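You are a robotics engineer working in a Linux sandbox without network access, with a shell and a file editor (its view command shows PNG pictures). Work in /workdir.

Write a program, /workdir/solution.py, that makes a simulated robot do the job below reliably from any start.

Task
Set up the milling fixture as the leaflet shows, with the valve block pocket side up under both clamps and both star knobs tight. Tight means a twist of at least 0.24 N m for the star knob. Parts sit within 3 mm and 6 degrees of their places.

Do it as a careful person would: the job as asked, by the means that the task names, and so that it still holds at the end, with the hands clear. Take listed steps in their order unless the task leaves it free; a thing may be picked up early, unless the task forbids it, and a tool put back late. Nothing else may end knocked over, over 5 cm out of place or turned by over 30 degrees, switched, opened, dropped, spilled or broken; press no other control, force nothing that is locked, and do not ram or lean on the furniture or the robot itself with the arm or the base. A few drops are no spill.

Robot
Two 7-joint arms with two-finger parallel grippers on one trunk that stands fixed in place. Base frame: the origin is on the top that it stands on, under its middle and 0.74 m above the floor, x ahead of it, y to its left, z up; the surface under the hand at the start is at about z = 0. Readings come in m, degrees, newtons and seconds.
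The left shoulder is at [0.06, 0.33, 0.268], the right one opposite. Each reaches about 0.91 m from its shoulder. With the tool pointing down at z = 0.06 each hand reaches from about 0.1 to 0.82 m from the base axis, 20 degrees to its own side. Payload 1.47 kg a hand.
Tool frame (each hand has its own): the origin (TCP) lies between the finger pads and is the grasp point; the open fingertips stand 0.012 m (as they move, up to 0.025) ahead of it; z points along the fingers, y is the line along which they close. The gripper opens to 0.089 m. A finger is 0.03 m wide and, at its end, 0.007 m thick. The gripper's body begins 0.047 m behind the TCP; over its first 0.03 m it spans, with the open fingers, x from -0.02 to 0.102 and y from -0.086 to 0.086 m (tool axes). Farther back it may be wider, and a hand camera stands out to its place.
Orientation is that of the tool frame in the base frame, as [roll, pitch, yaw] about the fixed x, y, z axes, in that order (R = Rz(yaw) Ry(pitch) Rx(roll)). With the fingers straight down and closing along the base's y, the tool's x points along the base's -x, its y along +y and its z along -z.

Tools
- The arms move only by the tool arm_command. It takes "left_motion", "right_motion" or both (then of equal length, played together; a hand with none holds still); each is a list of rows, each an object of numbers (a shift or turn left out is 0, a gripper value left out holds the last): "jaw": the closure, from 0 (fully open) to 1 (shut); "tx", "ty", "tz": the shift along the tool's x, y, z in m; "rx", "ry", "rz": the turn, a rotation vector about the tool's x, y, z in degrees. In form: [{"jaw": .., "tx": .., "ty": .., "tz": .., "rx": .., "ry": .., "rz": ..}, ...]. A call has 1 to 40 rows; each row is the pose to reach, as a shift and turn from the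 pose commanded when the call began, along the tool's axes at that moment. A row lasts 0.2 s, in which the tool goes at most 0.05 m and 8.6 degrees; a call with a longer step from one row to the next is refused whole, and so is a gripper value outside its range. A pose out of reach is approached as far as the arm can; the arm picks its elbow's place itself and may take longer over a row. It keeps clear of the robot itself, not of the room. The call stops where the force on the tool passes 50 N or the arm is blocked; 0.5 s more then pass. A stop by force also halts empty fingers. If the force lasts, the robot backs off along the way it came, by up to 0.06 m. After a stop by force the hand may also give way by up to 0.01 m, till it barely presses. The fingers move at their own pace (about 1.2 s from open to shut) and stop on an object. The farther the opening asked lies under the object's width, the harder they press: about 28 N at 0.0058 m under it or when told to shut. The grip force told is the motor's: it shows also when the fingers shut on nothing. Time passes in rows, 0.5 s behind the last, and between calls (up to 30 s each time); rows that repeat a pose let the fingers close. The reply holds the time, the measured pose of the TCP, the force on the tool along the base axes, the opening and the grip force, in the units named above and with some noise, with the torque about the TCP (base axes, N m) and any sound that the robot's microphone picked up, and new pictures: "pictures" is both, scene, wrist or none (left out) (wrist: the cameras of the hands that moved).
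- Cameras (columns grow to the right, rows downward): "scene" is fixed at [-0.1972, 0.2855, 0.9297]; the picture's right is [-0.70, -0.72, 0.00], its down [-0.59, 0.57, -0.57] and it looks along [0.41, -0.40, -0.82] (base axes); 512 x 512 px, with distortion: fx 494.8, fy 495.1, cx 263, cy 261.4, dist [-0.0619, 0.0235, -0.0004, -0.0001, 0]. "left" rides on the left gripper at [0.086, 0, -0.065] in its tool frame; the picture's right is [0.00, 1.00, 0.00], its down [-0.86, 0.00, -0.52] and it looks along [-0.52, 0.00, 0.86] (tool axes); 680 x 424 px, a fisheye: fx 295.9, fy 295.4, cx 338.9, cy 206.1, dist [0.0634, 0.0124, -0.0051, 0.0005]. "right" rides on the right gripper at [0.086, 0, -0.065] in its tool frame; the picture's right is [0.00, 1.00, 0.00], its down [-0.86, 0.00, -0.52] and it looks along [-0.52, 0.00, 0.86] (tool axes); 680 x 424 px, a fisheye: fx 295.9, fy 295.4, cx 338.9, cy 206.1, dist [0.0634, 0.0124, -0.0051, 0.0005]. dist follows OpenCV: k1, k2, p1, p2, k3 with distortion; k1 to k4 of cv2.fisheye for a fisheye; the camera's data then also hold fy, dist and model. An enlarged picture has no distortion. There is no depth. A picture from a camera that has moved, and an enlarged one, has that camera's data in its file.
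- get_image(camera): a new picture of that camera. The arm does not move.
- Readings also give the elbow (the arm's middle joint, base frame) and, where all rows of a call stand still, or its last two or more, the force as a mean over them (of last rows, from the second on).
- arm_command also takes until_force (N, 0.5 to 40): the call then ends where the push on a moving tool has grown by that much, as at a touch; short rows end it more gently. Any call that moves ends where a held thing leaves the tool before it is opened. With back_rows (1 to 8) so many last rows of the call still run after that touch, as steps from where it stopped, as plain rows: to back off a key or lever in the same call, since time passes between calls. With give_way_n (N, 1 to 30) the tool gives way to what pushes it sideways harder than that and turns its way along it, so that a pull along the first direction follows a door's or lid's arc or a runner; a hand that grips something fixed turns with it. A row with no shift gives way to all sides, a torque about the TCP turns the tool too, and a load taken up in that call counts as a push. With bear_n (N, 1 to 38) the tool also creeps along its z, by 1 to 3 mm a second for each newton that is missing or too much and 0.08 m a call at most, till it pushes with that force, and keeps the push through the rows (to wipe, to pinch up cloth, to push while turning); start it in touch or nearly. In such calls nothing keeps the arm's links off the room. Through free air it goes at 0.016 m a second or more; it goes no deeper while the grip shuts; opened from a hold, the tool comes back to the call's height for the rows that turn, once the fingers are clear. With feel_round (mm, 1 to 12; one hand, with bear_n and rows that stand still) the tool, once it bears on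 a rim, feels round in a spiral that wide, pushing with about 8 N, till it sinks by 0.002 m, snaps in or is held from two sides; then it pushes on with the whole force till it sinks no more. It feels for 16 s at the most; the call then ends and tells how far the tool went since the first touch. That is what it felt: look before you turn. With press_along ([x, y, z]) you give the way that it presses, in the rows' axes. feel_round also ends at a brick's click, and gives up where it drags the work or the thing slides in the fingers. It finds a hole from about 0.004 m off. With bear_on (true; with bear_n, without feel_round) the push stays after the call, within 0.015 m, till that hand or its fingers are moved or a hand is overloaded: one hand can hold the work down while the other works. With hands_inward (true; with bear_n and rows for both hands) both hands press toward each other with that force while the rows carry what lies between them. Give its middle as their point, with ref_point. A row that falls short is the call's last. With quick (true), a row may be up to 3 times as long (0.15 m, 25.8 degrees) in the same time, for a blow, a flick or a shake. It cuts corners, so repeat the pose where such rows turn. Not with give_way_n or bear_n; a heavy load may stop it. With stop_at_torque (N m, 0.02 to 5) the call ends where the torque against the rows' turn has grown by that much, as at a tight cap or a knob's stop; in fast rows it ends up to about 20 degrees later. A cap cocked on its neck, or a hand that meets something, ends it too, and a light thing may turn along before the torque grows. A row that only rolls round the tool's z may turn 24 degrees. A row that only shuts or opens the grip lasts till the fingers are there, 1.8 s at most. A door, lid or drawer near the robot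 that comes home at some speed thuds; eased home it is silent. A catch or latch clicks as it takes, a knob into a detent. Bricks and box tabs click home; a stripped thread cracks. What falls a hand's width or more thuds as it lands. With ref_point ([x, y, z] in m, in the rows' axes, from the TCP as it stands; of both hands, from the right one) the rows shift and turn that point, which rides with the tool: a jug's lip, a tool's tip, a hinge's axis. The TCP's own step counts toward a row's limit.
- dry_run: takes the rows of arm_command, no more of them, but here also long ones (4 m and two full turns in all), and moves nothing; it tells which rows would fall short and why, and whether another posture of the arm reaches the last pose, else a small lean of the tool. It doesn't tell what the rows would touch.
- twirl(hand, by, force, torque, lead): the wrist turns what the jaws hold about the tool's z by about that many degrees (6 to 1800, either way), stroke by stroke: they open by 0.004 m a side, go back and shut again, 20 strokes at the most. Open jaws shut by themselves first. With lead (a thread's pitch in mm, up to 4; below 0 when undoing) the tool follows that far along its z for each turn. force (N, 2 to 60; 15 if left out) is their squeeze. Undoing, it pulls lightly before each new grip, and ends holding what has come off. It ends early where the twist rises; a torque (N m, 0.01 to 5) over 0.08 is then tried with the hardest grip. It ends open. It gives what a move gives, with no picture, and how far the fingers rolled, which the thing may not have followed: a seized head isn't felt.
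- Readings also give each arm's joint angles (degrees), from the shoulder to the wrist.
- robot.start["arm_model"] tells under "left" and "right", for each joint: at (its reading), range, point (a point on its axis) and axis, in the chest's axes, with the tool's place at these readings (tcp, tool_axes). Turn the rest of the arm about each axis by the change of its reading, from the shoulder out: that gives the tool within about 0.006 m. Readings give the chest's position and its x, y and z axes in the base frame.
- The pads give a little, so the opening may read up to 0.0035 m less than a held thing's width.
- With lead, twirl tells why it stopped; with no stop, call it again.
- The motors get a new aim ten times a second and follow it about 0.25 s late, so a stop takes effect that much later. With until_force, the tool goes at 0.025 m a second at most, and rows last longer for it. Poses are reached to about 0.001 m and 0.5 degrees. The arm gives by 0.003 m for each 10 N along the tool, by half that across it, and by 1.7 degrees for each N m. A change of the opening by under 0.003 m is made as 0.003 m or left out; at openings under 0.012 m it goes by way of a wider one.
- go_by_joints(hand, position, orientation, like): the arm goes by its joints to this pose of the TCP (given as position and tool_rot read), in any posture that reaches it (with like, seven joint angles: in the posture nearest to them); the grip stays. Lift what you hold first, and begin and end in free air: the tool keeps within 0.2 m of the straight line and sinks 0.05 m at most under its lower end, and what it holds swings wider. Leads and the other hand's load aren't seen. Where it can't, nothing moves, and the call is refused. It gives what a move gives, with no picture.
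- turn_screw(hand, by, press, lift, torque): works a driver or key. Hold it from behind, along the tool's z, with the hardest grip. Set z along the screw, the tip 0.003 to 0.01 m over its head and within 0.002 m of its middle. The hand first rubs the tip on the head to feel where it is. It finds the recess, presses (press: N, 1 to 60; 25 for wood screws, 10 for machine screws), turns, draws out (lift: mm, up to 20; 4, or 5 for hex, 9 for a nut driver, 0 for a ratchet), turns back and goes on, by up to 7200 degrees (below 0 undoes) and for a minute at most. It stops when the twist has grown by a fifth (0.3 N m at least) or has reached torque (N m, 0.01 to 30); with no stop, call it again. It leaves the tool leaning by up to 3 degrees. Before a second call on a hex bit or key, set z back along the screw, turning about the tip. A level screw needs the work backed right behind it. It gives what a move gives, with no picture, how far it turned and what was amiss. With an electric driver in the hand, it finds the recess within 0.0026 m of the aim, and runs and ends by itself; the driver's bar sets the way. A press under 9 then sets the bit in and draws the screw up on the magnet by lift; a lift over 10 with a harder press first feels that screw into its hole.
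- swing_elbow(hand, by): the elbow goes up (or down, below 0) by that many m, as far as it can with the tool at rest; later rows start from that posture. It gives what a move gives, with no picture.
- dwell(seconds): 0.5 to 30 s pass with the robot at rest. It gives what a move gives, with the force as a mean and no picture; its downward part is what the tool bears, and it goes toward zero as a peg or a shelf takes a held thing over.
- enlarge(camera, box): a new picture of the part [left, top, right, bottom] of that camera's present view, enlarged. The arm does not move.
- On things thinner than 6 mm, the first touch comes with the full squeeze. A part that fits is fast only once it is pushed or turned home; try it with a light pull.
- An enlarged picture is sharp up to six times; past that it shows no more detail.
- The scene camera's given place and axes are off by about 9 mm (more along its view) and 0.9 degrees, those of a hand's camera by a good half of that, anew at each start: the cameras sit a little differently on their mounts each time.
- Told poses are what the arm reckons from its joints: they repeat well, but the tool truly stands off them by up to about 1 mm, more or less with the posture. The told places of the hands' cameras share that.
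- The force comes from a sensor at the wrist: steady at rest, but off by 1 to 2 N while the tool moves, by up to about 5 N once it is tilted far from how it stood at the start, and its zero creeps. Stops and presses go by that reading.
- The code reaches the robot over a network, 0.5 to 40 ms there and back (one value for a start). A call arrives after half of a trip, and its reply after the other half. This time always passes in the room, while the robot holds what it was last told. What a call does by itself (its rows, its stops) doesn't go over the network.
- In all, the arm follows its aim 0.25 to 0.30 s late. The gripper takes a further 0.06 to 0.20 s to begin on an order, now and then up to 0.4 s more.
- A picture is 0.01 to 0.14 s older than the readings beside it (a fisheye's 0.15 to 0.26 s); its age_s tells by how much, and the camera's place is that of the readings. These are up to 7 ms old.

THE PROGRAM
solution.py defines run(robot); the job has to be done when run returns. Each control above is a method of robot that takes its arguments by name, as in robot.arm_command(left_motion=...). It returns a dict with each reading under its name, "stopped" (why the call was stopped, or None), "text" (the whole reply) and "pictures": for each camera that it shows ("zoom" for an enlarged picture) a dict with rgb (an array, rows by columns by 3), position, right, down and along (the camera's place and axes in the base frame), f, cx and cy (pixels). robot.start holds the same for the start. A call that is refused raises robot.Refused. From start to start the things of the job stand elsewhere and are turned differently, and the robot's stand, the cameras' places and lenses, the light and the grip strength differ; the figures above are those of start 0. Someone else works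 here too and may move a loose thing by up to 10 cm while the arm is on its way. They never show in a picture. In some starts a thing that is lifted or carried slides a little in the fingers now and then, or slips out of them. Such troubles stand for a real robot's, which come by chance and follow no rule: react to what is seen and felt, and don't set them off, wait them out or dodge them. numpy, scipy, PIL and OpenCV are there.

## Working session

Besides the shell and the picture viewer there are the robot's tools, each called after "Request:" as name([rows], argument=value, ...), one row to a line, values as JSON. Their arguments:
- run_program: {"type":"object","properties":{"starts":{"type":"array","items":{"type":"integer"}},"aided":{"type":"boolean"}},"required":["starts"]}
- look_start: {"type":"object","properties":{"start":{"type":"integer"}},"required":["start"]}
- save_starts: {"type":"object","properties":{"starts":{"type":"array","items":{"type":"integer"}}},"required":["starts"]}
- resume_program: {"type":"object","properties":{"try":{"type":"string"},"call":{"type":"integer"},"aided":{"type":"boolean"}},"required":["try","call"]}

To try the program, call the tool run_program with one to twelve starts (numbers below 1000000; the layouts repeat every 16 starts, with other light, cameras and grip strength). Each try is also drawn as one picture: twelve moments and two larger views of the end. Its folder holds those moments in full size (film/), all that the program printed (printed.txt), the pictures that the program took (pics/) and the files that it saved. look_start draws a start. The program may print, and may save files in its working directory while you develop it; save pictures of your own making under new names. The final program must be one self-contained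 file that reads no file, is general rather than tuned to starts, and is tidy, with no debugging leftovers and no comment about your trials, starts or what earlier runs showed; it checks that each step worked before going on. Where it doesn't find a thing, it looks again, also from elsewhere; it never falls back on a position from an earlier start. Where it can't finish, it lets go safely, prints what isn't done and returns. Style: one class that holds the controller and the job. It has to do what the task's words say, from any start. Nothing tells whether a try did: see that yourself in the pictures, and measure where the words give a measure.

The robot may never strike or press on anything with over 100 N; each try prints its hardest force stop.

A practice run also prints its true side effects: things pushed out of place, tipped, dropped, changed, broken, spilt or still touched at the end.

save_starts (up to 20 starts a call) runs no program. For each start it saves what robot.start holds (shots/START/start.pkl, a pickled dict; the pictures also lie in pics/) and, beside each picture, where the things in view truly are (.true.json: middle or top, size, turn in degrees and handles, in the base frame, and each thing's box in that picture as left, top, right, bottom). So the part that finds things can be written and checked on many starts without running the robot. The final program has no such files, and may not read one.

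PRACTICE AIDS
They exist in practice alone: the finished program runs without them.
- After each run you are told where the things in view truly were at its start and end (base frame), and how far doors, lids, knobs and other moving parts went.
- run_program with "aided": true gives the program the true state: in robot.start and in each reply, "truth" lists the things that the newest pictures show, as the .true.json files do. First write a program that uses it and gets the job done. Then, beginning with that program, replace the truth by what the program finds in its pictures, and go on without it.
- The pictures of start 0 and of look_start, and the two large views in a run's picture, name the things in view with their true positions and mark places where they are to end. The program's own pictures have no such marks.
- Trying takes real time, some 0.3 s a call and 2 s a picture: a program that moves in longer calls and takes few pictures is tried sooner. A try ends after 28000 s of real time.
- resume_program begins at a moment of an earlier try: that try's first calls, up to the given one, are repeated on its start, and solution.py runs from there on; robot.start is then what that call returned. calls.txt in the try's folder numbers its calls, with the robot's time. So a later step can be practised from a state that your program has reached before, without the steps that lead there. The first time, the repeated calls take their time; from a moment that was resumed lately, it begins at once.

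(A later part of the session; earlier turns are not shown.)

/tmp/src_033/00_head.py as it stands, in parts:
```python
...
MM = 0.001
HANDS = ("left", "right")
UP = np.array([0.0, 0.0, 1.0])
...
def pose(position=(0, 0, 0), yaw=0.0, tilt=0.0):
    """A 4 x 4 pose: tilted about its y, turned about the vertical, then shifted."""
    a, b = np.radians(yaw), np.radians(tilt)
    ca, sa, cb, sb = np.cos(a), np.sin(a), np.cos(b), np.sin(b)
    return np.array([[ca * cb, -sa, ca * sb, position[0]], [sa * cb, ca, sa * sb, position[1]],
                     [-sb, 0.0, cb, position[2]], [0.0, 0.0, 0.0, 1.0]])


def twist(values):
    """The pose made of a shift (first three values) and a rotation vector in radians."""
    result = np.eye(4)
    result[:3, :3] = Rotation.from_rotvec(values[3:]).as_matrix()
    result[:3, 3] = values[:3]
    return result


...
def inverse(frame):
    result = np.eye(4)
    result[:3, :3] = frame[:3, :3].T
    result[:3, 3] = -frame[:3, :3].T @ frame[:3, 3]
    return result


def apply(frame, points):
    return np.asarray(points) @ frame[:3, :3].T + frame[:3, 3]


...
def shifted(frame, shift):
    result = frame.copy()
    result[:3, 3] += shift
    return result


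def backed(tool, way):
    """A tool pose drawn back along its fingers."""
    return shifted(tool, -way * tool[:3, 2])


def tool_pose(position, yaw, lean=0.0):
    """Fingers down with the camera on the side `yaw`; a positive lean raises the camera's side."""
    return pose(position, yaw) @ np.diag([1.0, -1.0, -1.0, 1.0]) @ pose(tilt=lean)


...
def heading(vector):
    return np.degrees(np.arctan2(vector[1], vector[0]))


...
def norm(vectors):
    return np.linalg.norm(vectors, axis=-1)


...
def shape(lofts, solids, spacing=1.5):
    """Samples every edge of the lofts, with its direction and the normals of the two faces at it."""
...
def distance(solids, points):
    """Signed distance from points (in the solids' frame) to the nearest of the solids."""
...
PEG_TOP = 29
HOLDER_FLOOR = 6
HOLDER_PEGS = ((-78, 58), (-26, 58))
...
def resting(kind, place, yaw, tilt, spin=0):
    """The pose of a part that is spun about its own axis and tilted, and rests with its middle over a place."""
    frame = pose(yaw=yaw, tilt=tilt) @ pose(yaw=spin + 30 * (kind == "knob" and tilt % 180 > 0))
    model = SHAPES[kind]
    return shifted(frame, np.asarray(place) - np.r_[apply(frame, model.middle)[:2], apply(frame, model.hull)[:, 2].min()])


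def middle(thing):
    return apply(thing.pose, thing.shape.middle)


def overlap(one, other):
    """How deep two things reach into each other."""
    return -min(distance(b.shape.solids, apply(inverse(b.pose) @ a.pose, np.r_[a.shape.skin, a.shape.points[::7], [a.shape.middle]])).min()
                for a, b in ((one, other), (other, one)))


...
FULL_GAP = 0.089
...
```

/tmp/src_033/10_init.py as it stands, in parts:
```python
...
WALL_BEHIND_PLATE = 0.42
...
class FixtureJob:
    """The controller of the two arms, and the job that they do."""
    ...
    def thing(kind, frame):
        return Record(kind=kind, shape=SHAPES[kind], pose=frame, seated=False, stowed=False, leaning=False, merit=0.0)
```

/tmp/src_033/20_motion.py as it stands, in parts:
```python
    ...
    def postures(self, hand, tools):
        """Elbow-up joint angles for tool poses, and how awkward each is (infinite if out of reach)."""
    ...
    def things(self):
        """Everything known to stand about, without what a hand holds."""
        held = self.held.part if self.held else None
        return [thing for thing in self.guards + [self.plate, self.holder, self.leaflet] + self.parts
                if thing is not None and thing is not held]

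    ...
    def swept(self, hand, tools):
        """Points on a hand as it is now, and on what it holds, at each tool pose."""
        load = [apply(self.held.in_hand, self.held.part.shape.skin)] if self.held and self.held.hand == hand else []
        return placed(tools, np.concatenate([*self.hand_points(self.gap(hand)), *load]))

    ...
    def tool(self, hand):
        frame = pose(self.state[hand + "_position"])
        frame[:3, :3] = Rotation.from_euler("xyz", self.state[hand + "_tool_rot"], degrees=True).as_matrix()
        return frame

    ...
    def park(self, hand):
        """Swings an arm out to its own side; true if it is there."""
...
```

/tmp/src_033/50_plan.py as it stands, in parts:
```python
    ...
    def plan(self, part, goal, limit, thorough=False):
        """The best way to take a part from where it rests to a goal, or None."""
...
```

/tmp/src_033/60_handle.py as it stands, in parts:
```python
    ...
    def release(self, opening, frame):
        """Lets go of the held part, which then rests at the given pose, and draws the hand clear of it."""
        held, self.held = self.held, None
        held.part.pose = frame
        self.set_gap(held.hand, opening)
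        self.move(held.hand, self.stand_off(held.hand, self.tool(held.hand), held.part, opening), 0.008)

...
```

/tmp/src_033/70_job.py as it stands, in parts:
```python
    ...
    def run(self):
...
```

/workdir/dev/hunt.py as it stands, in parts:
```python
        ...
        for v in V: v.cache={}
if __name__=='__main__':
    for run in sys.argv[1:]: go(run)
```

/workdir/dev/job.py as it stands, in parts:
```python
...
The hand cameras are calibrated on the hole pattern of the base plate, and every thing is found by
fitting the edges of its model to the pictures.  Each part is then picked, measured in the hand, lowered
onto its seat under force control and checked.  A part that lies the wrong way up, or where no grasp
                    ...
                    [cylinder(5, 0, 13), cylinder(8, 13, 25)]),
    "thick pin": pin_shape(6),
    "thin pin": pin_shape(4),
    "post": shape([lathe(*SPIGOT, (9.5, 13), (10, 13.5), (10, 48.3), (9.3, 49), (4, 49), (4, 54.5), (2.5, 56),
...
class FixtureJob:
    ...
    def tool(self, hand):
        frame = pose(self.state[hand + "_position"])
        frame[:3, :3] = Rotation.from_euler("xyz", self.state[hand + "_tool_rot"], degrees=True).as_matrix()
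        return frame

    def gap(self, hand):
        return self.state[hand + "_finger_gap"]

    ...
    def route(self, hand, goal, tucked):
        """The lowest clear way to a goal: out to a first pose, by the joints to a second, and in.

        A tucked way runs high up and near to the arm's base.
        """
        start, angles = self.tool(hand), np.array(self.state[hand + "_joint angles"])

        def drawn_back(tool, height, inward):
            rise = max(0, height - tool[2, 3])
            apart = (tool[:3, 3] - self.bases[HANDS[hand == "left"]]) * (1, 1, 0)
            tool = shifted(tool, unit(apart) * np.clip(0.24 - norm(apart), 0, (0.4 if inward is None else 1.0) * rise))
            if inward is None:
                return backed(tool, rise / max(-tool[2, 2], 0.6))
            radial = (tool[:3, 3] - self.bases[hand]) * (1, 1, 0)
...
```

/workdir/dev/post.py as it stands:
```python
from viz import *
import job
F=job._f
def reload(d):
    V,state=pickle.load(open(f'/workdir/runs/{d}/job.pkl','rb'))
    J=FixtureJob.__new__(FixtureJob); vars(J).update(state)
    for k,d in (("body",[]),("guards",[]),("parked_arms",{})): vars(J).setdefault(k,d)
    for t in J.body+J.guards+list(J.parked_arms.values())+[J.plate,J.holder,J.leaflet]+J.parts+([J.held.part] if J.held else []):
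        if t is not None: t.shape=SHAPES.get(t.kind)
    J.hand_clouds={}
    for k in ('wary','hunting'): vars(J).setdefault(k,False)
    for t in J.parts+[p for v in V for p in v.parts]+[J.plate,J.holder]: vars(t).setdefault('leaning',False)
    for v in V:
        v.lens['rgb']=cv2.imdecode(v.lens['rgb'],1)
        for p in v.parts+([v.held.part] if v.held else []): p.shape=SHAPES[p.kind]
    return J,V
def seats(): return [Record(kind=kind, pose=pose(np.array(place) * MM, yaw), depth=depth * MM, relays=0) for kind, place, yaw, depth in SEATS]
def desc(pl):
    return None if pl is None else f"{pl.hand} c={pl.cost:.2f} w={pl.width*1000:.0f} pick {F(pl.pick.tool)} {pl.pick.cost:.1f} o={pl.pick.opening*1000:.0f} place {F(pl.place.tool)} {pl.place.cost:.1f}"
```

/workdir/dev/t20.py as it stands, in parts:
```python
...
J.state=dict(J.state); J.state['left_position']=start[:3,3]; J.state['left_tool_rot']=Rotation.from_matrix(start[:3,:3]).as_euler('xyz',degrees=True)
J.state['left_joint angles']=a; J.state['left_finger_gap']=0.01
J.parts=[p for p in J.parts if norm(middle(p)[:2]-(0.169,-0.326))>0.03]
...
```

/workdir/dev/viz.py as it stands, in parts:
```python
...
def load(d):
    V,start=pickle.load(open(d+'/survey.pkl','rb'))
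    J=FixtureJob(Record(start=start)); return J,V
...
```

View /workdir/tmp/a.png

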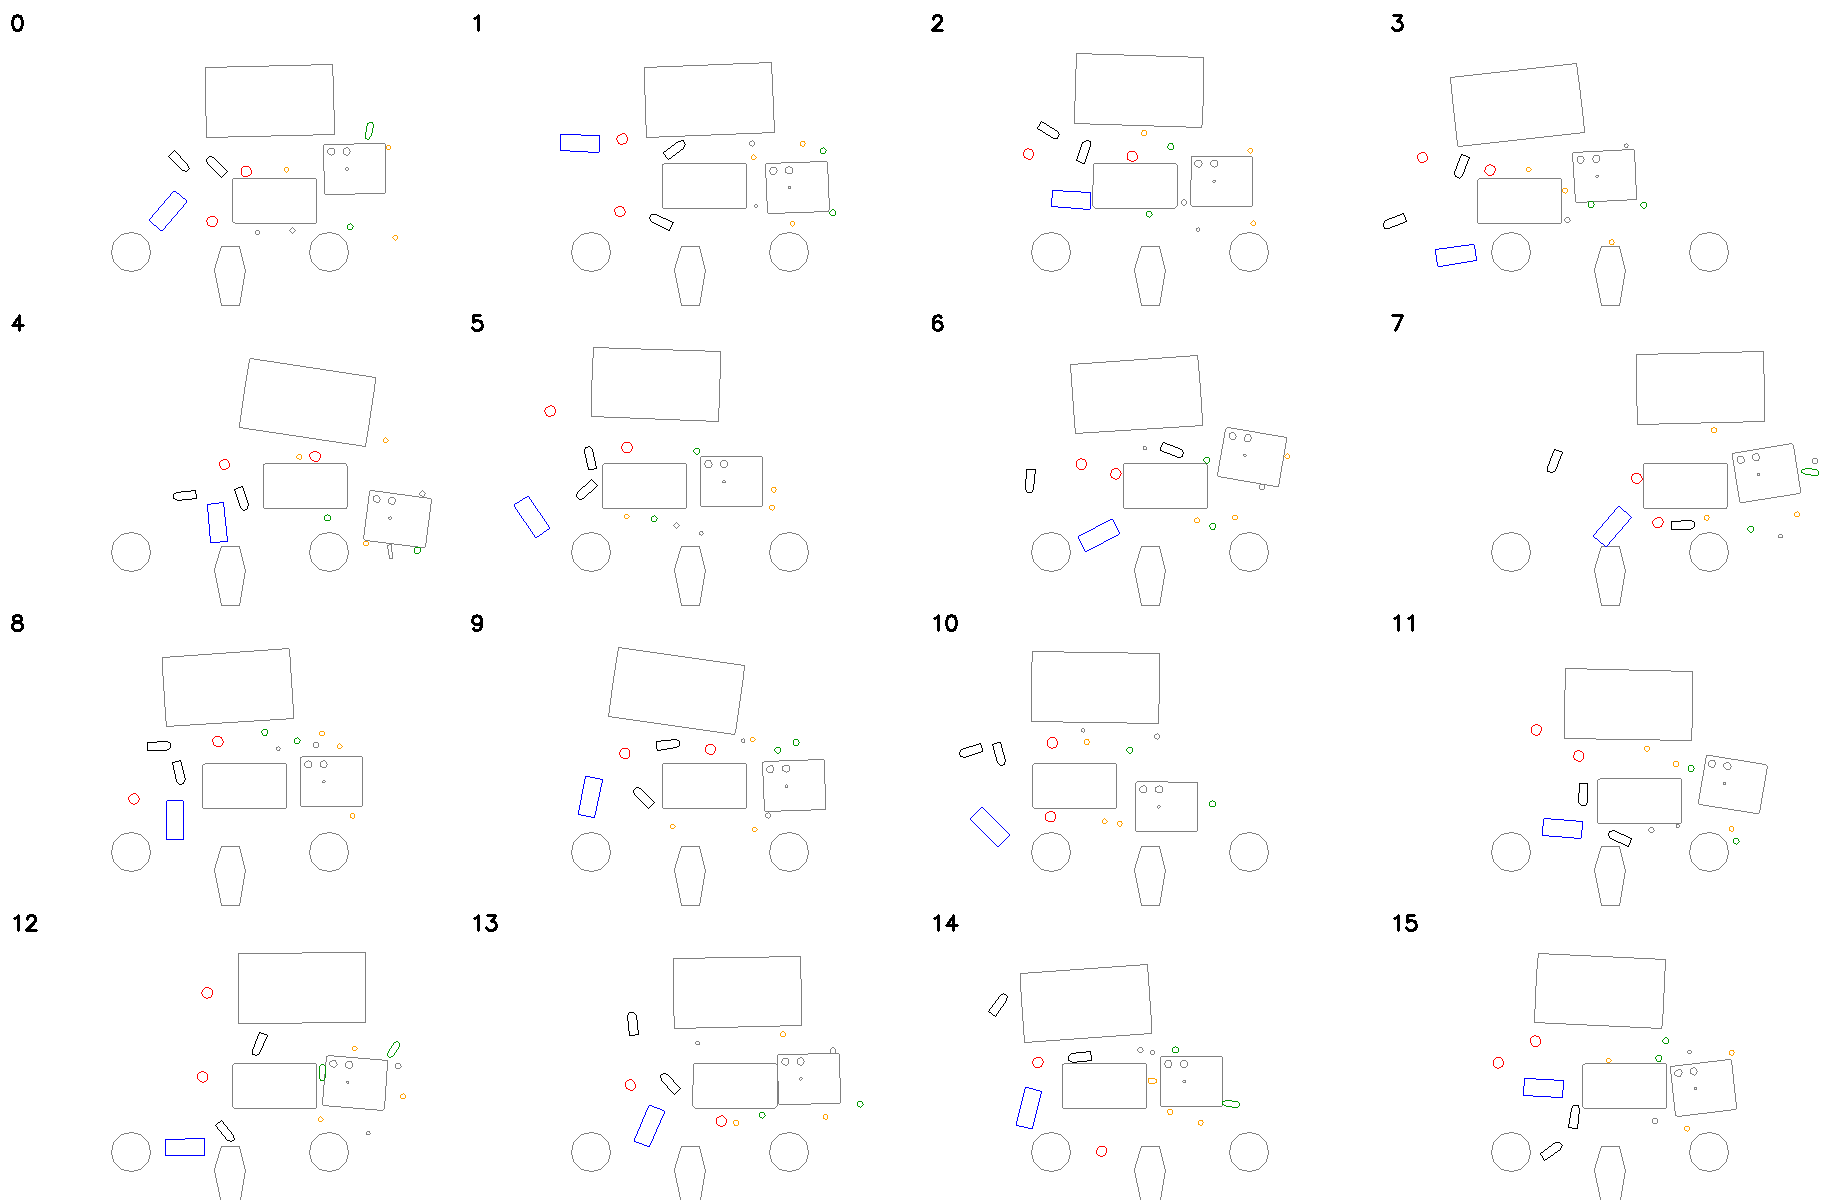

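```bash
cd /workdir/dev && cat > mock.py <<'E'
from post import *
import io,contextlib
START=pickle.load(open('/workdir/shots/0/start.pkl','rb'))
def layout(J,seed):
    rng=np.random.default_rng(seed)
    px,py=rng.choice([0.23,0.28,0.28,0.28]),rng.choice(np.arange(-0.25,0.31,0.05))
    J.plate=J.thing('plate',pose((px,py,0),90)); J.plates={h:J.plate.pose for h in HANDS}; J.wall=px+WALL_BEHIND_PLATE
    J.leaflet=J.thing('leaflet',pose((px+rng.uniform(0.17,0.23),py+rng.uniform(-0.1,0.1),0.009),rng.uniform(-8,8),-60))
    fixed=J.body+[J.plate,J.leaflet]
    while True:
        J.holder=J.thing('holder',pose((px+rng.uniform(-0.11,0.11),py-rng.uniform(0.245,0.31),0),-90+rng.uniform(-10,10)))
        if max(overlap(J.holder,o) for o in fixed)<-0.002: break
    parts=[J.thing('washer',J.holder.pose@pose(np.r_[at,PEG_TOP]*MM)) for at in HOLDER_PEGS]+[J.thing('thin pin',J.holder.pose@pose(np.array([-26,0,HOLDER_FLOOR])*MM))]
    for p in parts: p.stowed=True
    for kind in ['block','clamp','clamp','knob','knob','button','button','button','thick pin','post','post','ball']:
        big=kind in ('block','clamp','knob')
        while True:
            at=np.array([rng.uniform(0.055,0.56 if big and rng.random()<0.3 else 0.47),py+(rng.uniform(-0.05,0.45) if big else rng.uniform(-0.45,0.07)),0])
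            u=rng.random()
            tilt=0 if big or u>0.16 else 180 if kind=='button' and u<0.06 else 90
            p=J.thing(kind,resting(kind,at,rng.uniform(0,360),tilt))
            if abs(at[1])>0.69 or min(norm(at-b) for b in J.bases.values())<0.105: continue
            if max(overlap(p,o) for o in [J.plate,J.holder])<-0.002 and max(overlap(p,o) for o in J.body+[J.leaflet])<-0.015 and max(overlap(p,o) for o in parts)<-0.02 and norm(at)>0.09: break
        parts.append(p)
    J.parts=parts
class Fake:
    class Refused(Exception): pass
    def __init__(s): s.start={**START}; s.state={k:v for k,v in START.items() if k!='pictures'}; s.state['stopped']=None; s.state['text']=''
    def put(s,hand,tool,angles=None):
        J=s.J; s.state=dict(s.state)
        s.state[hand+'_position']=tool[:3,3]; s.state[hand+'_tool_rot']=Rotation.from_matrix(tool[:3,:3]).as_euler('xyz',degrees=True)
        a,c=J.postures(hand,[tool]); s.state[hand+'_joint angles']=list(a[0] if angles is None else angles)
    def arm_command(s,left_motion=None,right_motion=None,**o):
        hand,rows=('left',left_motion) if left_motion else ('right',right_motion); r=rows[-1]; J=s.J
        if 'tx' in r: s.put(hand,J.tool(hand)@twist(np.r_[r['tx'],r['ty'],r['tz'],np.radians([r['rx'],r['ry'],r['rz']])]))
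        if 'jaw' in r: s.state=dict(s.state); s.state[hand+'_finger_gap']=max((1-r['jaw'])*FULL_GAP,s.width)
        return s.state
    def go_by_joints(s,hand,position,orientation,like):
        t=pose(position); t[:3,:3]=Rotation.from_euler('xyz',orientation,degrees=True).as_matrix(); s.put(hand,t,like); return s.state
    def dwell(s,**k): return s.state
def sim(seed,verbose=False):
    R=Fake(); J=FixtureJob(R); R.J=J; R.width=0; layout(J,seed); world=list(J.parts); J.calibrated=set(HANDS)
    ev=[]; first=[(p.kind,p.pose.copy()) for p in world]
    J.survey=lambda: [J.park(h) for h in HANDS]
    J.close_up=lambda *a,**k: None
    J.pinpoint=lambda v,t,f,*a: f
    J.match=lambda *a: Record(score=0.9,share=1)
    J.measure_hold=lambda v: True
    J.refine=lambda v,t,f,*a,**k: f
    J.look_closer=lambda *a: ev.append('closer')
    J.check_seat=lambda s: None
    def search(*a):
        for p in world:
            if not any(p is o for o in J.parts):
                tilt=np.degrees(np.arccos(p.pose[2,2].clip(-1,1)))
                if 5<tilt<85 or 95<tilt<175: p.pose=resting(p.kind,middle(p)*(1,1,0),heading(p.pose[:3,2]),0 if tilt<90 else 90)
                J.parts.append(p)
    J.search=search
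    feel=J.feel_to
    def feel_to(hand,tool,force,stride):
        if force in (3,10): tool=shifted(tool,UP*(4 if force==3 else 5)*MM)
        R.put(hand,tool); J.state=R.state; return 0.0
    J.feel_to=feel_to
    pick=J.pick
    def pick2(part,plan):
        R.width=plan.width; at=middle(part); ok=pick(part,plan); R.width=0
        if verbose: print('  ',part.kind,(at*1000).round(),plan.hand,'direct' if plan.goal.seat else 'RELAY',round(plan.cost,1),F(plan.tool),ok)
        if not ok: ev.append('nopick '+part.kind)
        elif not plan.goal.seat: ev.append('relay '+part.kind)
        if ok and plan.cost>9: ev.append(f'cost{plan.cost:.0f}')
        return ok
    J.pick=pick2
    nudge=J.nudge
    def nudge2(part,plan): ev.append('NUDGE '+part.kind); nudge(part,plan)
    J.nudge=nudge2
    aside=J.set_aside
    def aside2(seat): ev.append('ASIDE'); aside(seat)
    J.set_aside=aside2
    def done(hand,part,target,seat): J.release(J.held.opening,target); return True
    J.press_in=J.screw_down=done
    import job; job.snap=lambda *a: None
    t=time.process_time(); out=io.StringIO()
    if verbose: J.run()
    else:
        with contextlib.redirect_stdout(out): J.run()
    text=out.getvalue().strip().split('. Still')[0]
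    print(seed,'OK ' if 'set up' in text else 'FAIL '+text,ev,f'{time.process_time()-t:.0f}s',flush=True)
    return J,first
if __name__=='__main__':
    for seed in map(int,sys.argv[1:]):
        try: sim(seed)
        except Exception: print(seed,'CRASH',traceback.format_exc(),flush=True)
E
export OMP_NUM_THREADS=1 OPENBLAS_NUM_THREADS=1; timeout 500 python3 mock.py 0 1 2
```

```text
0 OK  ['nopick button', 'relay button', 'relay button', 'relay knob', 'relay ball', 'relay ball'] 77s
1 OK  ['relay knob'] 41s
2 OK  ['relay button', 'relay button'] 62s
```

```bash
cd /workdir/dev && export OMP_NUM_THREADS=1 OPENBLAS_NUM_THREADS=1; (python3 mock.py $(seq 3 2 81) > ../tmp/m0a.txt 2>&1 & python3 mock.py $(seq 4 2 82) > ../tmp/m0b.txt 2>&1; wait); cat ../tmp/m0a.txt ../tmp/m0b.txt | grep -c OK
```

```text
Still running in the background as job /tmp/bash_jobs.1000/43079848b6b0 (pid 29973).
```

```bash
cd /workdir; cat tmp/m0a.txt tmp/m0b.txt | sed "s/'//g" | cut -c1-250
```

```text
3 OK  [relay post] 57s
5 OK  [] 37s
7 OK  [relay knob, relay knob] 51s
9 OK  [relay button, relay button] 59s
11 OK  [relay button, relay thick pin, relay clamp, relay knob] 72s
13 OK  [relay knob] 47s
15 OK  [relay knob, relay button, relay button, relay knob] 61s
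17 OK  [relay button, cost12, relay button] 64s
19 OK  [relay button, relay knob] 46s
21 OK  [relay button, relay knob, relay knob] 54s
23 OK  [relay post, relay knob] 64s
25 OK  [relay block, relay clamp] 84s
27 OK  [relay knob] 43s
29 OK  [relay clamp, relay knob] 53s
31 OK  [relay post, relay knob] 45s
33 OK  [relay button, relay button, relay button, relay clamp, relay knob, relay knob] 73s
35 FAIL Not done: the block would not go into its seat [nopick block, nopick block, nopick block, nopick block, nopick block, nopick block, nopick block, nopick block, nopick block, nopick block, nopick block, nopick block, nopick block, nopick block
4 OK  [] 46s
6 OK  [relay block] 51s
8 OK  [] 44s
10 OK  [relay knob] 44s
12 OK  [relay ball, relay ball] 57s
14 OK  [relay button, relay button, relay block, relay post, relay washer, relay knob] 83s
16 OK  [cost9] 46s
18 OK  [] 42s
20 OK  [] 46s
22 OK  [nopick block, nopick block, nopick block, nopick block, nopick block, nopick block, relay block] 102s
24 OK  [relay button, relay button, relay knob] 64s
26 OK  [] 42s
28 OK  [relay button] 46s
30 OK  [] 57s
32 OK  [relay thick pin, relay knob] 48s
34 OK  [relay knob] 50s
36 OK  [] 51s
38 OK  [] 48s
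40 OK  [relay button, relay button] 56s
42 OK  [relay washer, relay ball] 49s
44 OK  [relay button, relay button] 48s
46 OK  [relay clamp] 51s
```

```bash
cd /workdir/dev && export OMP_NUM_THREADS=1 OPENBLAS_NUM_THREADS=1; cat > m1.py <<'E'
from mock import *
import job
seed=int(sys.argv[1])
def lg(*a):
    s=' '.join(map(F,a))
    if any(w in s for w in ('NO ROUTE','FREE','NOT ','NUDGE','BLOCKER','AHEAD','None')) and 'feel' not in s: print('      ',s[:230])
job.log=lg
J,first=sim(seed,True)
print(F(J.plate.pose),F(J.holder.pose),F(J.leaflet.pose))
for k,f in first: print(k,F(f))
E
timeout 560 python3 m1.py 35 | head -50
```

```text
   button [ 349. -142.   12.] left direct 3.0 <[ 347.4 -140.    41.9] yaw -56.1 lean -10.0> True
   button [ 186. -314.   12.] left direct 4.4 <[ 186.3 -313.2   43.6] yaw 49.6 lean -30.0> True
   button [ 468. -330.   12.] right direct 3.2 <[ 466.4 -329.9   41.9] yaw -9.0 lean -10.0> True
   thick pin [351. -56.  23.] right direct 1.4 <[349.9 -57.7  43.1] yaw 55.8 lean -10.0> True
   thin pin [ 316. -322.   29.] left direct 1.4 <[ 316.2 -321.9   49.6] yaw -71.9 lean 0.0> True
           NO ROUTE left <[218.  -76.  109.6] yaw -70.0 lean -0.0> <[ 55.8 180.4  76.7] yaw -143.4 lean -20.0>
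           FREE left <[218.  -76.  109.6] yaw -70.0 lean -0.0> <[282.1  59.6 229.6] yaw -35.0 lean -0.0>
           NO ROUTE left <[282.1  59.6 229.6] yaw -35.0 lean -0.0> <[ 55.8 180.4  76.7] yaw -143.4 lean -20.0>
   block [ 70. 191.  12.] left direct 4.8 <[ 69.5 190.6  29.8] yaw -143.4 lean -20.0> False
           NO ROUTE left <[282.1  59.6 229.6] yaw -35.0 lean -0.0> <[ 55.8 180.4  76.7] yaw -143.4 lean -20.0>
   block [ 70. 191.  12.] left direct 7.8 <[ 69.5 190.6  29.8] yaw -143.4 lean -20.0> False
           NO ROUTE left <[282.1  59.6 229.6] yaw -35.0 lean -0.0> <[ 55.2 180.   78.8] yaw 36.6 lean 20.0>
   block [ 70. 191.  12.] left direct 9.1 <[ 70.3 191.2  27.1] yaw 36.6 lean 20.0> False
           NO ROUTE left <[282.1  59.6 229.6] yaw -35.0 lean -0.0> <[ 55.8 180.4  76.7] yaw -143.4 lean -20.0>
   block [ 70. 191.  12.] left direct 10.8 <[ 69.5 190.6  29.8] yaw -143.4 lean -20.0> False
           NO ROUTE left <[282.1  59.6 229.6] yaw -35.0 lean -0.0> <[ 55.2 180.   78.8] yaw 36.6 lean 20.0>
   block [ 70. 191.  12.] left RELAY 9.7 <[ 70.3 191.2  27.1] yaw 36.6 lean 20.0> False
           NO ROUTE left <[282.1  59.6 229.6] yaw -35.0 lean -0.0> <[ 70.1 191.1  91. ] yaw -143.4 lean -25.0>
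   block [ 70. 191.  12.] left RELAY 7.9 <[ 93.9 208.7  27.6] yaw -143.4 lean -25.0> False
           NO ROUTE left <[282.1  59.6 229.6] yaw -35.0 lean -0.0> <[ 70.1 191.1  91. ] yaw -143.4 lean -25.0>
   block [ 70. 191.  12.] left RELAY 10.9 <[ 93.9 208.7  27.6] yaw -143.4 lean -25.0> False
           NO ROUTE left <[282.1  59.6 229.6] yaw -35.0 lean -0.0> <[ 66.9 188.7  96.3] yaw 36.6 lean 27.5>
   block [ 70. 191.  12.] left RELAY 11.5 <[ 94.7 209.4  29.8] yaw 36.6 lean 27.5> False
           NO ROUTE left <[282.1  59.6 229.6] yaw -35.0 lean -0.0> <[ 55.2 180.   78.8] yaw 36.6 lean 20.0>
   block [ 70. 191.  12.] left RELAY 12.7 <[ 70.3 191.2  27.1] yaw 36.6 lean 20.0> False
           NO ROUTE left <[282.1  59.6 229.6] yaw -35.0 lean -0.0> <[ 51.5 177.2  74. ] yaw -143.4 lean -20.0>
   block [ 70. 191.  12.] left RELAY 13.4 <[ 65.2 187.4  27. ] yaw -143.4 lean -20.0> False
           NO ROUTE left <[282.1  59.6 229.6] yaw -35.0 lean -0.0> <[ 70.1 191.1  91. ] yaw -143.4 lean -25.0>
   block [ 70. 191.  12.] left RELAY 13.9 <[ 93.9 208.7  27.6] yaw -143.4 lean -25.0> False
           NO ROUTE left <[282.1  59.6 229.6] yaw -35.0 lean -0.0> <[ 66.9 188.7  96.3] yaw 36.6 lean 27.5>
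   block [ 70. 191.  12.] left RELAY 14.5 <[ 94.7 209.4  29.8] yaw 36.6 lean 27.5> False
           NO ROUTE left <[282.1  59.6 229.6] yaw -35.0 lean -0.0> <[ 55.2 180.   78.8] yaw 36.6 lean 20.0>
   block [ 70. 191.  12.] left RELAY 15.7 <[ 70.3 191.2  27.1] yaw 36.6 lean 20.0> False
           NO ROUTE left <[282.1  59.6 229.6] yaw -35.0 lean -0.0> <[ 51.5 177.2  74. ] yaw -143.4 lean -20.0>
   block [ 70. 191.  12.] left RELAY 16.4 <[ 65.2 187.4  27. ] yaw -143.4 lean -20.0> False
Not done: the block would not go into its seat. Still to be fitted: block, post, post, clamp, clamp, washer, washer, knob, knob, ball.
35 FAIL  ['nopick block', 'nopick block', 'nopick block', 'nopick block', 'nopick block', 'nopick block', 'nopick block', 'nopick block', 'nopick block', 'nopick block', 'nopick block', 'nopick block', 'nopick block', 'nopick block'] 266s
<[230. -50.   0.] yaw 90.0 z [0. 0. 1.]> <[ 319.8 -347.7    0. ] yaw -81.9 z [ 0. -0.  1.]> <[427.5  37.    9. ] yaw 7.1 z [-0.859 -0.108  0.5  ]>
washer <[ 366.3 -262.3   29. ] yaw -81.9 z [0. 0. 1.]>
washer <[ 373.6 -313.8   29. ] yaw -81.9 z [0. 0. 1.]>
thin pin <[ 316.2 -321.9    6. ] yaw -81.9 z [0. 0. 1.]>
block <[ 69.6 190.7   0. ] yaw 36.6 z [0. 0. 1.]>
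clamp <[121.3 104.8   0. ] yaw -52.4 z [0. 0. 1.]>
clamp <[542.6 380.1   0. ] yaw 28.0 z [0. 0. 1.]>
knob <[201.3 312.5   0. ] yaw -95.7 z [0. 0. 1.]>
knob <[262.7 248.2   0. ] yaw -30.1 z [0. 0. 1.]>
button <[ 186.1 -313.5    0. ] yaw 159.6 z [0. 0. 1.]>
button <[ 468.5 -330.3    0. ] yaw 91.0 z [0. 0. 1.]>
button <[ 348.6 -141.7    0. ] yaw -116.1 z [0. 0. 1.]>
thick pin <[351.3 -55.6   0. ] yaw 175.8 z [0. 0. 1.]>
```

```bash
cd /workdir/dev && export OMP_NUM_THREADS=1 OPENBLAS_NUM_THREADS=1; cat > m2.py <<'E'
from mock import *
R=Fake(); J=FixtureJob(R); R.J=J; R.width=0; layout(J,35)
R.put('left',tool_pose(np.array([282.1,59.6,229.6])*MM,-35,0)); R.state['left_finger_gap']=0.068; J.state=R.state
def who(hand,tool):
    pts=J.swept(hand,[tool])[0]
    return min((round(1000*distance(t.shape.solids,apply(inverse(t.pose),pts)).min(),1),t.kind) for t in J.things()+[J.parked_arms['right']])
for goal in (tool_pose(np.array([55.8,180.4,76.7])*MM,-143.4,-20),tool_pose(np.array([70.1,191.1,91])*MM,-143.4,-25)):
    print(who('left',goal),J.postures('left',[goal]))
    for r in (0.015,0.03,0.05,0.08,0.12):
        for name,t in (('up',shifted(goal,UP*r)),('back',backed(goal,r)),('fwd',shifted(goal,(r,0,r)))):
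            a,c=J.postures('left',[t]); print('  ',r,name,who('left',t),a[0].round(),c.round(1))
E
python3 m2.py; cat ../tmp/m0a.txt ../tmp/m0b.txt | sed "s/'//g" | awk '$1>36' | grep -E "FAIL|nopick|NUDGE|ASIDE|CRASH|closer" | cut -c1-250
```

```text
(np.float64(19.5), 'mast guard') (array([[107.5425, -41.3916,   0.    , 177.1094, -13.1851,  61.3649, -27.7724]]), array([1.9862]))
   0.015 up (np.float64(19.5), 'mast guard') [108. -45.   0. 176. -13.  66. -29.] [1.8]
   0.015 back (np.float64(16.5), 'mast guard') [109. -43.   0. 175. -12.  65. -28.] [1.7]
   0.015 fwd (np.float64(19.5), 'mast guard') [104. -46.   0. 177. -14.  66. -32.] [1.9]
   0.03 up (np.float64(19.5), 'mast guard') [108. -47.   0. 174. -12.  70. -29.] [1.6]
   0.03 back (np.float64(13.4), 'mast guard') [110. -44.   0. 173. -12.  68. -28.] [1.4]
   0.03 fwd (np.float64(19.5), 'mast guard') [100. -50.   0. 176. -14.  70. -37.] [1.8]
   0.05 up (np.float64(19.5), 'mast guard') [109. -50.   0. 172. -12.  75. -30.] [1.3]
   0.05 back (np.float64(9.3), 'mast guard') [111. -45.   0. 170. -11.  72. -27.] [1.]
   0.05 fwd (np.float64(8.4), 'column guard') [ 95. -54.   0. 174. -15.  74. -43.] [1.5]
   0.08 up (np.float64(19.5), 'mast guard') [109. -53.   0. 168. -11.  82. -31.] [0.8]
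   0.08 back (np.float64(3.2), 'mast guard') [113. -45.   0. 165. -10.  78. -27.] [0.6]
   0.08 fwd (np.float64(5.0), 'column guard') [ 86. -58.   0. 171. -17.  78. -52.] [1.1]
   0.12 up (np.float64(19.5), 'mast guard') [110. -55.   0. 162. -11.  90. -32.] [0.4]
   0.12 back (np.float64(-4.9), 'mast guard') [115. -45.   0. 159.  -9.  84. -26.] [0.3]
   0.12 fwd (np.float64(22.1), 'column guard') [ 75. -58.   0. 165. -19.  81. -64.] [0.5]
(np.float64(16.7), 'mast guard') (array([[108.1716, -42.6869,   0.    , 175.4884, -15.1543,  68.7434, -27.0075]]), array([1.7322]))
   0.015 up (np.float64(16.7), 'mast guard') [109. -46.   0. 174. -15.  73. -28.] [1.5]
   0.015 back (np.float64(12.9), 'mast guard') [109. -43.   0. 173. -14.  72. -27.] [1.4]
   0.015 fwd (np.float64(14.1), 'column guard') [105. -47.   0. 175. -16.  73. -31.] [1.6]
   0.03 up (np.float64(16.7), 'mast guard') [109. -48.   0. 173. -14.  77. -29.] [1.3]
   0.03 back (np.float64(9.2), 'mast guard') [111. -44.   0. 171. -14.  75. -27.] [1.1]
   0.03 fwd (np.float64(6.2), 'column guard') [101. -51.   0. 174. -17.  76. -36.] [1.5]
   0.05 up (np.float64(11.3), 'column guard') [109. -50.   0. 170. -14.  82. -29.] [1.]
   0.05 back (np.float64(4.1), 'mast guard') [112. -44.   0. 168. -13.  78. -26.] [0.8]
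   0.05 fwd (np.float64(-0.9), 'column guard') [ 95. -55.   0. 173. -19.  80. -42.] [1.3]
   0.08 up (np.float64(7.7), 'column guard') [110. -53.   0. 166. -13.  88. -30.] [0.6]
   0.08 back (np.float64(-3.4), 'mast guard') [114. -44.   0. 163. -12.  83. -26.] [0.5]
   0.08 fwd (np.float64(0.5), 'column guard') [ 87. -57.   0. 169. -21.  83. -51.] [0.9]
   0.12 up (np.float64(7.7), 'column guard') [111. -54.   0. 160. -13.  95. -32.] [0.3]
   0.12 back (np.float64(-13.5), 'mast guard') [116. -42.   0. 156. -11.  89. -25.] [0.3]
   0.12 fwd (np.float64(22.1), 'column guard') [ 76. -57.   0. 164. -23.  85. -63.] [0.4]
50 OK  [nopick block, nopick block, cost10, relay knob, relay ball] 85s
```

```bash
cd /workdir; ls; wc -l src/*; grep -cE "." tmp/m0a.txt tmp/m0b.txt; grep -E "FAIL|nopick|NUDGE|ASIDE|CRASH" tmp/m0a.txt tmp/m0b.txt; cat /tmp/bash_jobs.1000/43079848b6b0/rc; ps aux | grep mock
```

```text
L
__pycache__
build.sh
dev
ed.py
pics
runs
shots
solution.py
src
start0
tmp
   351 src/00_head.py
    62 src/10_init.py
   304 src/20_motion.py
    72 src/30_camera.py
   216 src/35_edges.py
   118 src/40_furniture.py
   201 src/42_parts.py
   170 src/45_survey.py
   290 src/50_plan.py
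   335 src/60_handle.py
   152 src/70_job.py
     4 src/99_run.py
  2275 total
tmp/m0a.txt:22
tmp/m0b.txt:26
tmp/m0a.txt:35 FAIL Not done: the block would not go into its seat ['nopick block', 'nopick block', 'nopick block', 'nopick block', 'nopick block', 'nopick block', 'nopick block', 'nopick block', 'nopick block', 'nopick block', 'nopick block', 'nopick block', 'nopick block', 'nopick block'] 236s
tmp/m0b.txt:22 OK  ['nopick block', 'nopick block', 'nopick block', 'nopick block', 'nopick block', 'nopick block', 'relay block'] 102s
tmp/m0b.txt:50 OK  ['nopick block', 'nopick block', 'cost10', 'relay knob', 'relay ball'] 85s
agent    30375  0.0  0.0   4320  2676 ?        S    11:55   0:00 grep mockcat: /tmp/bash_jobs.1000/43079848b6b0/rc: No such file or directory
```

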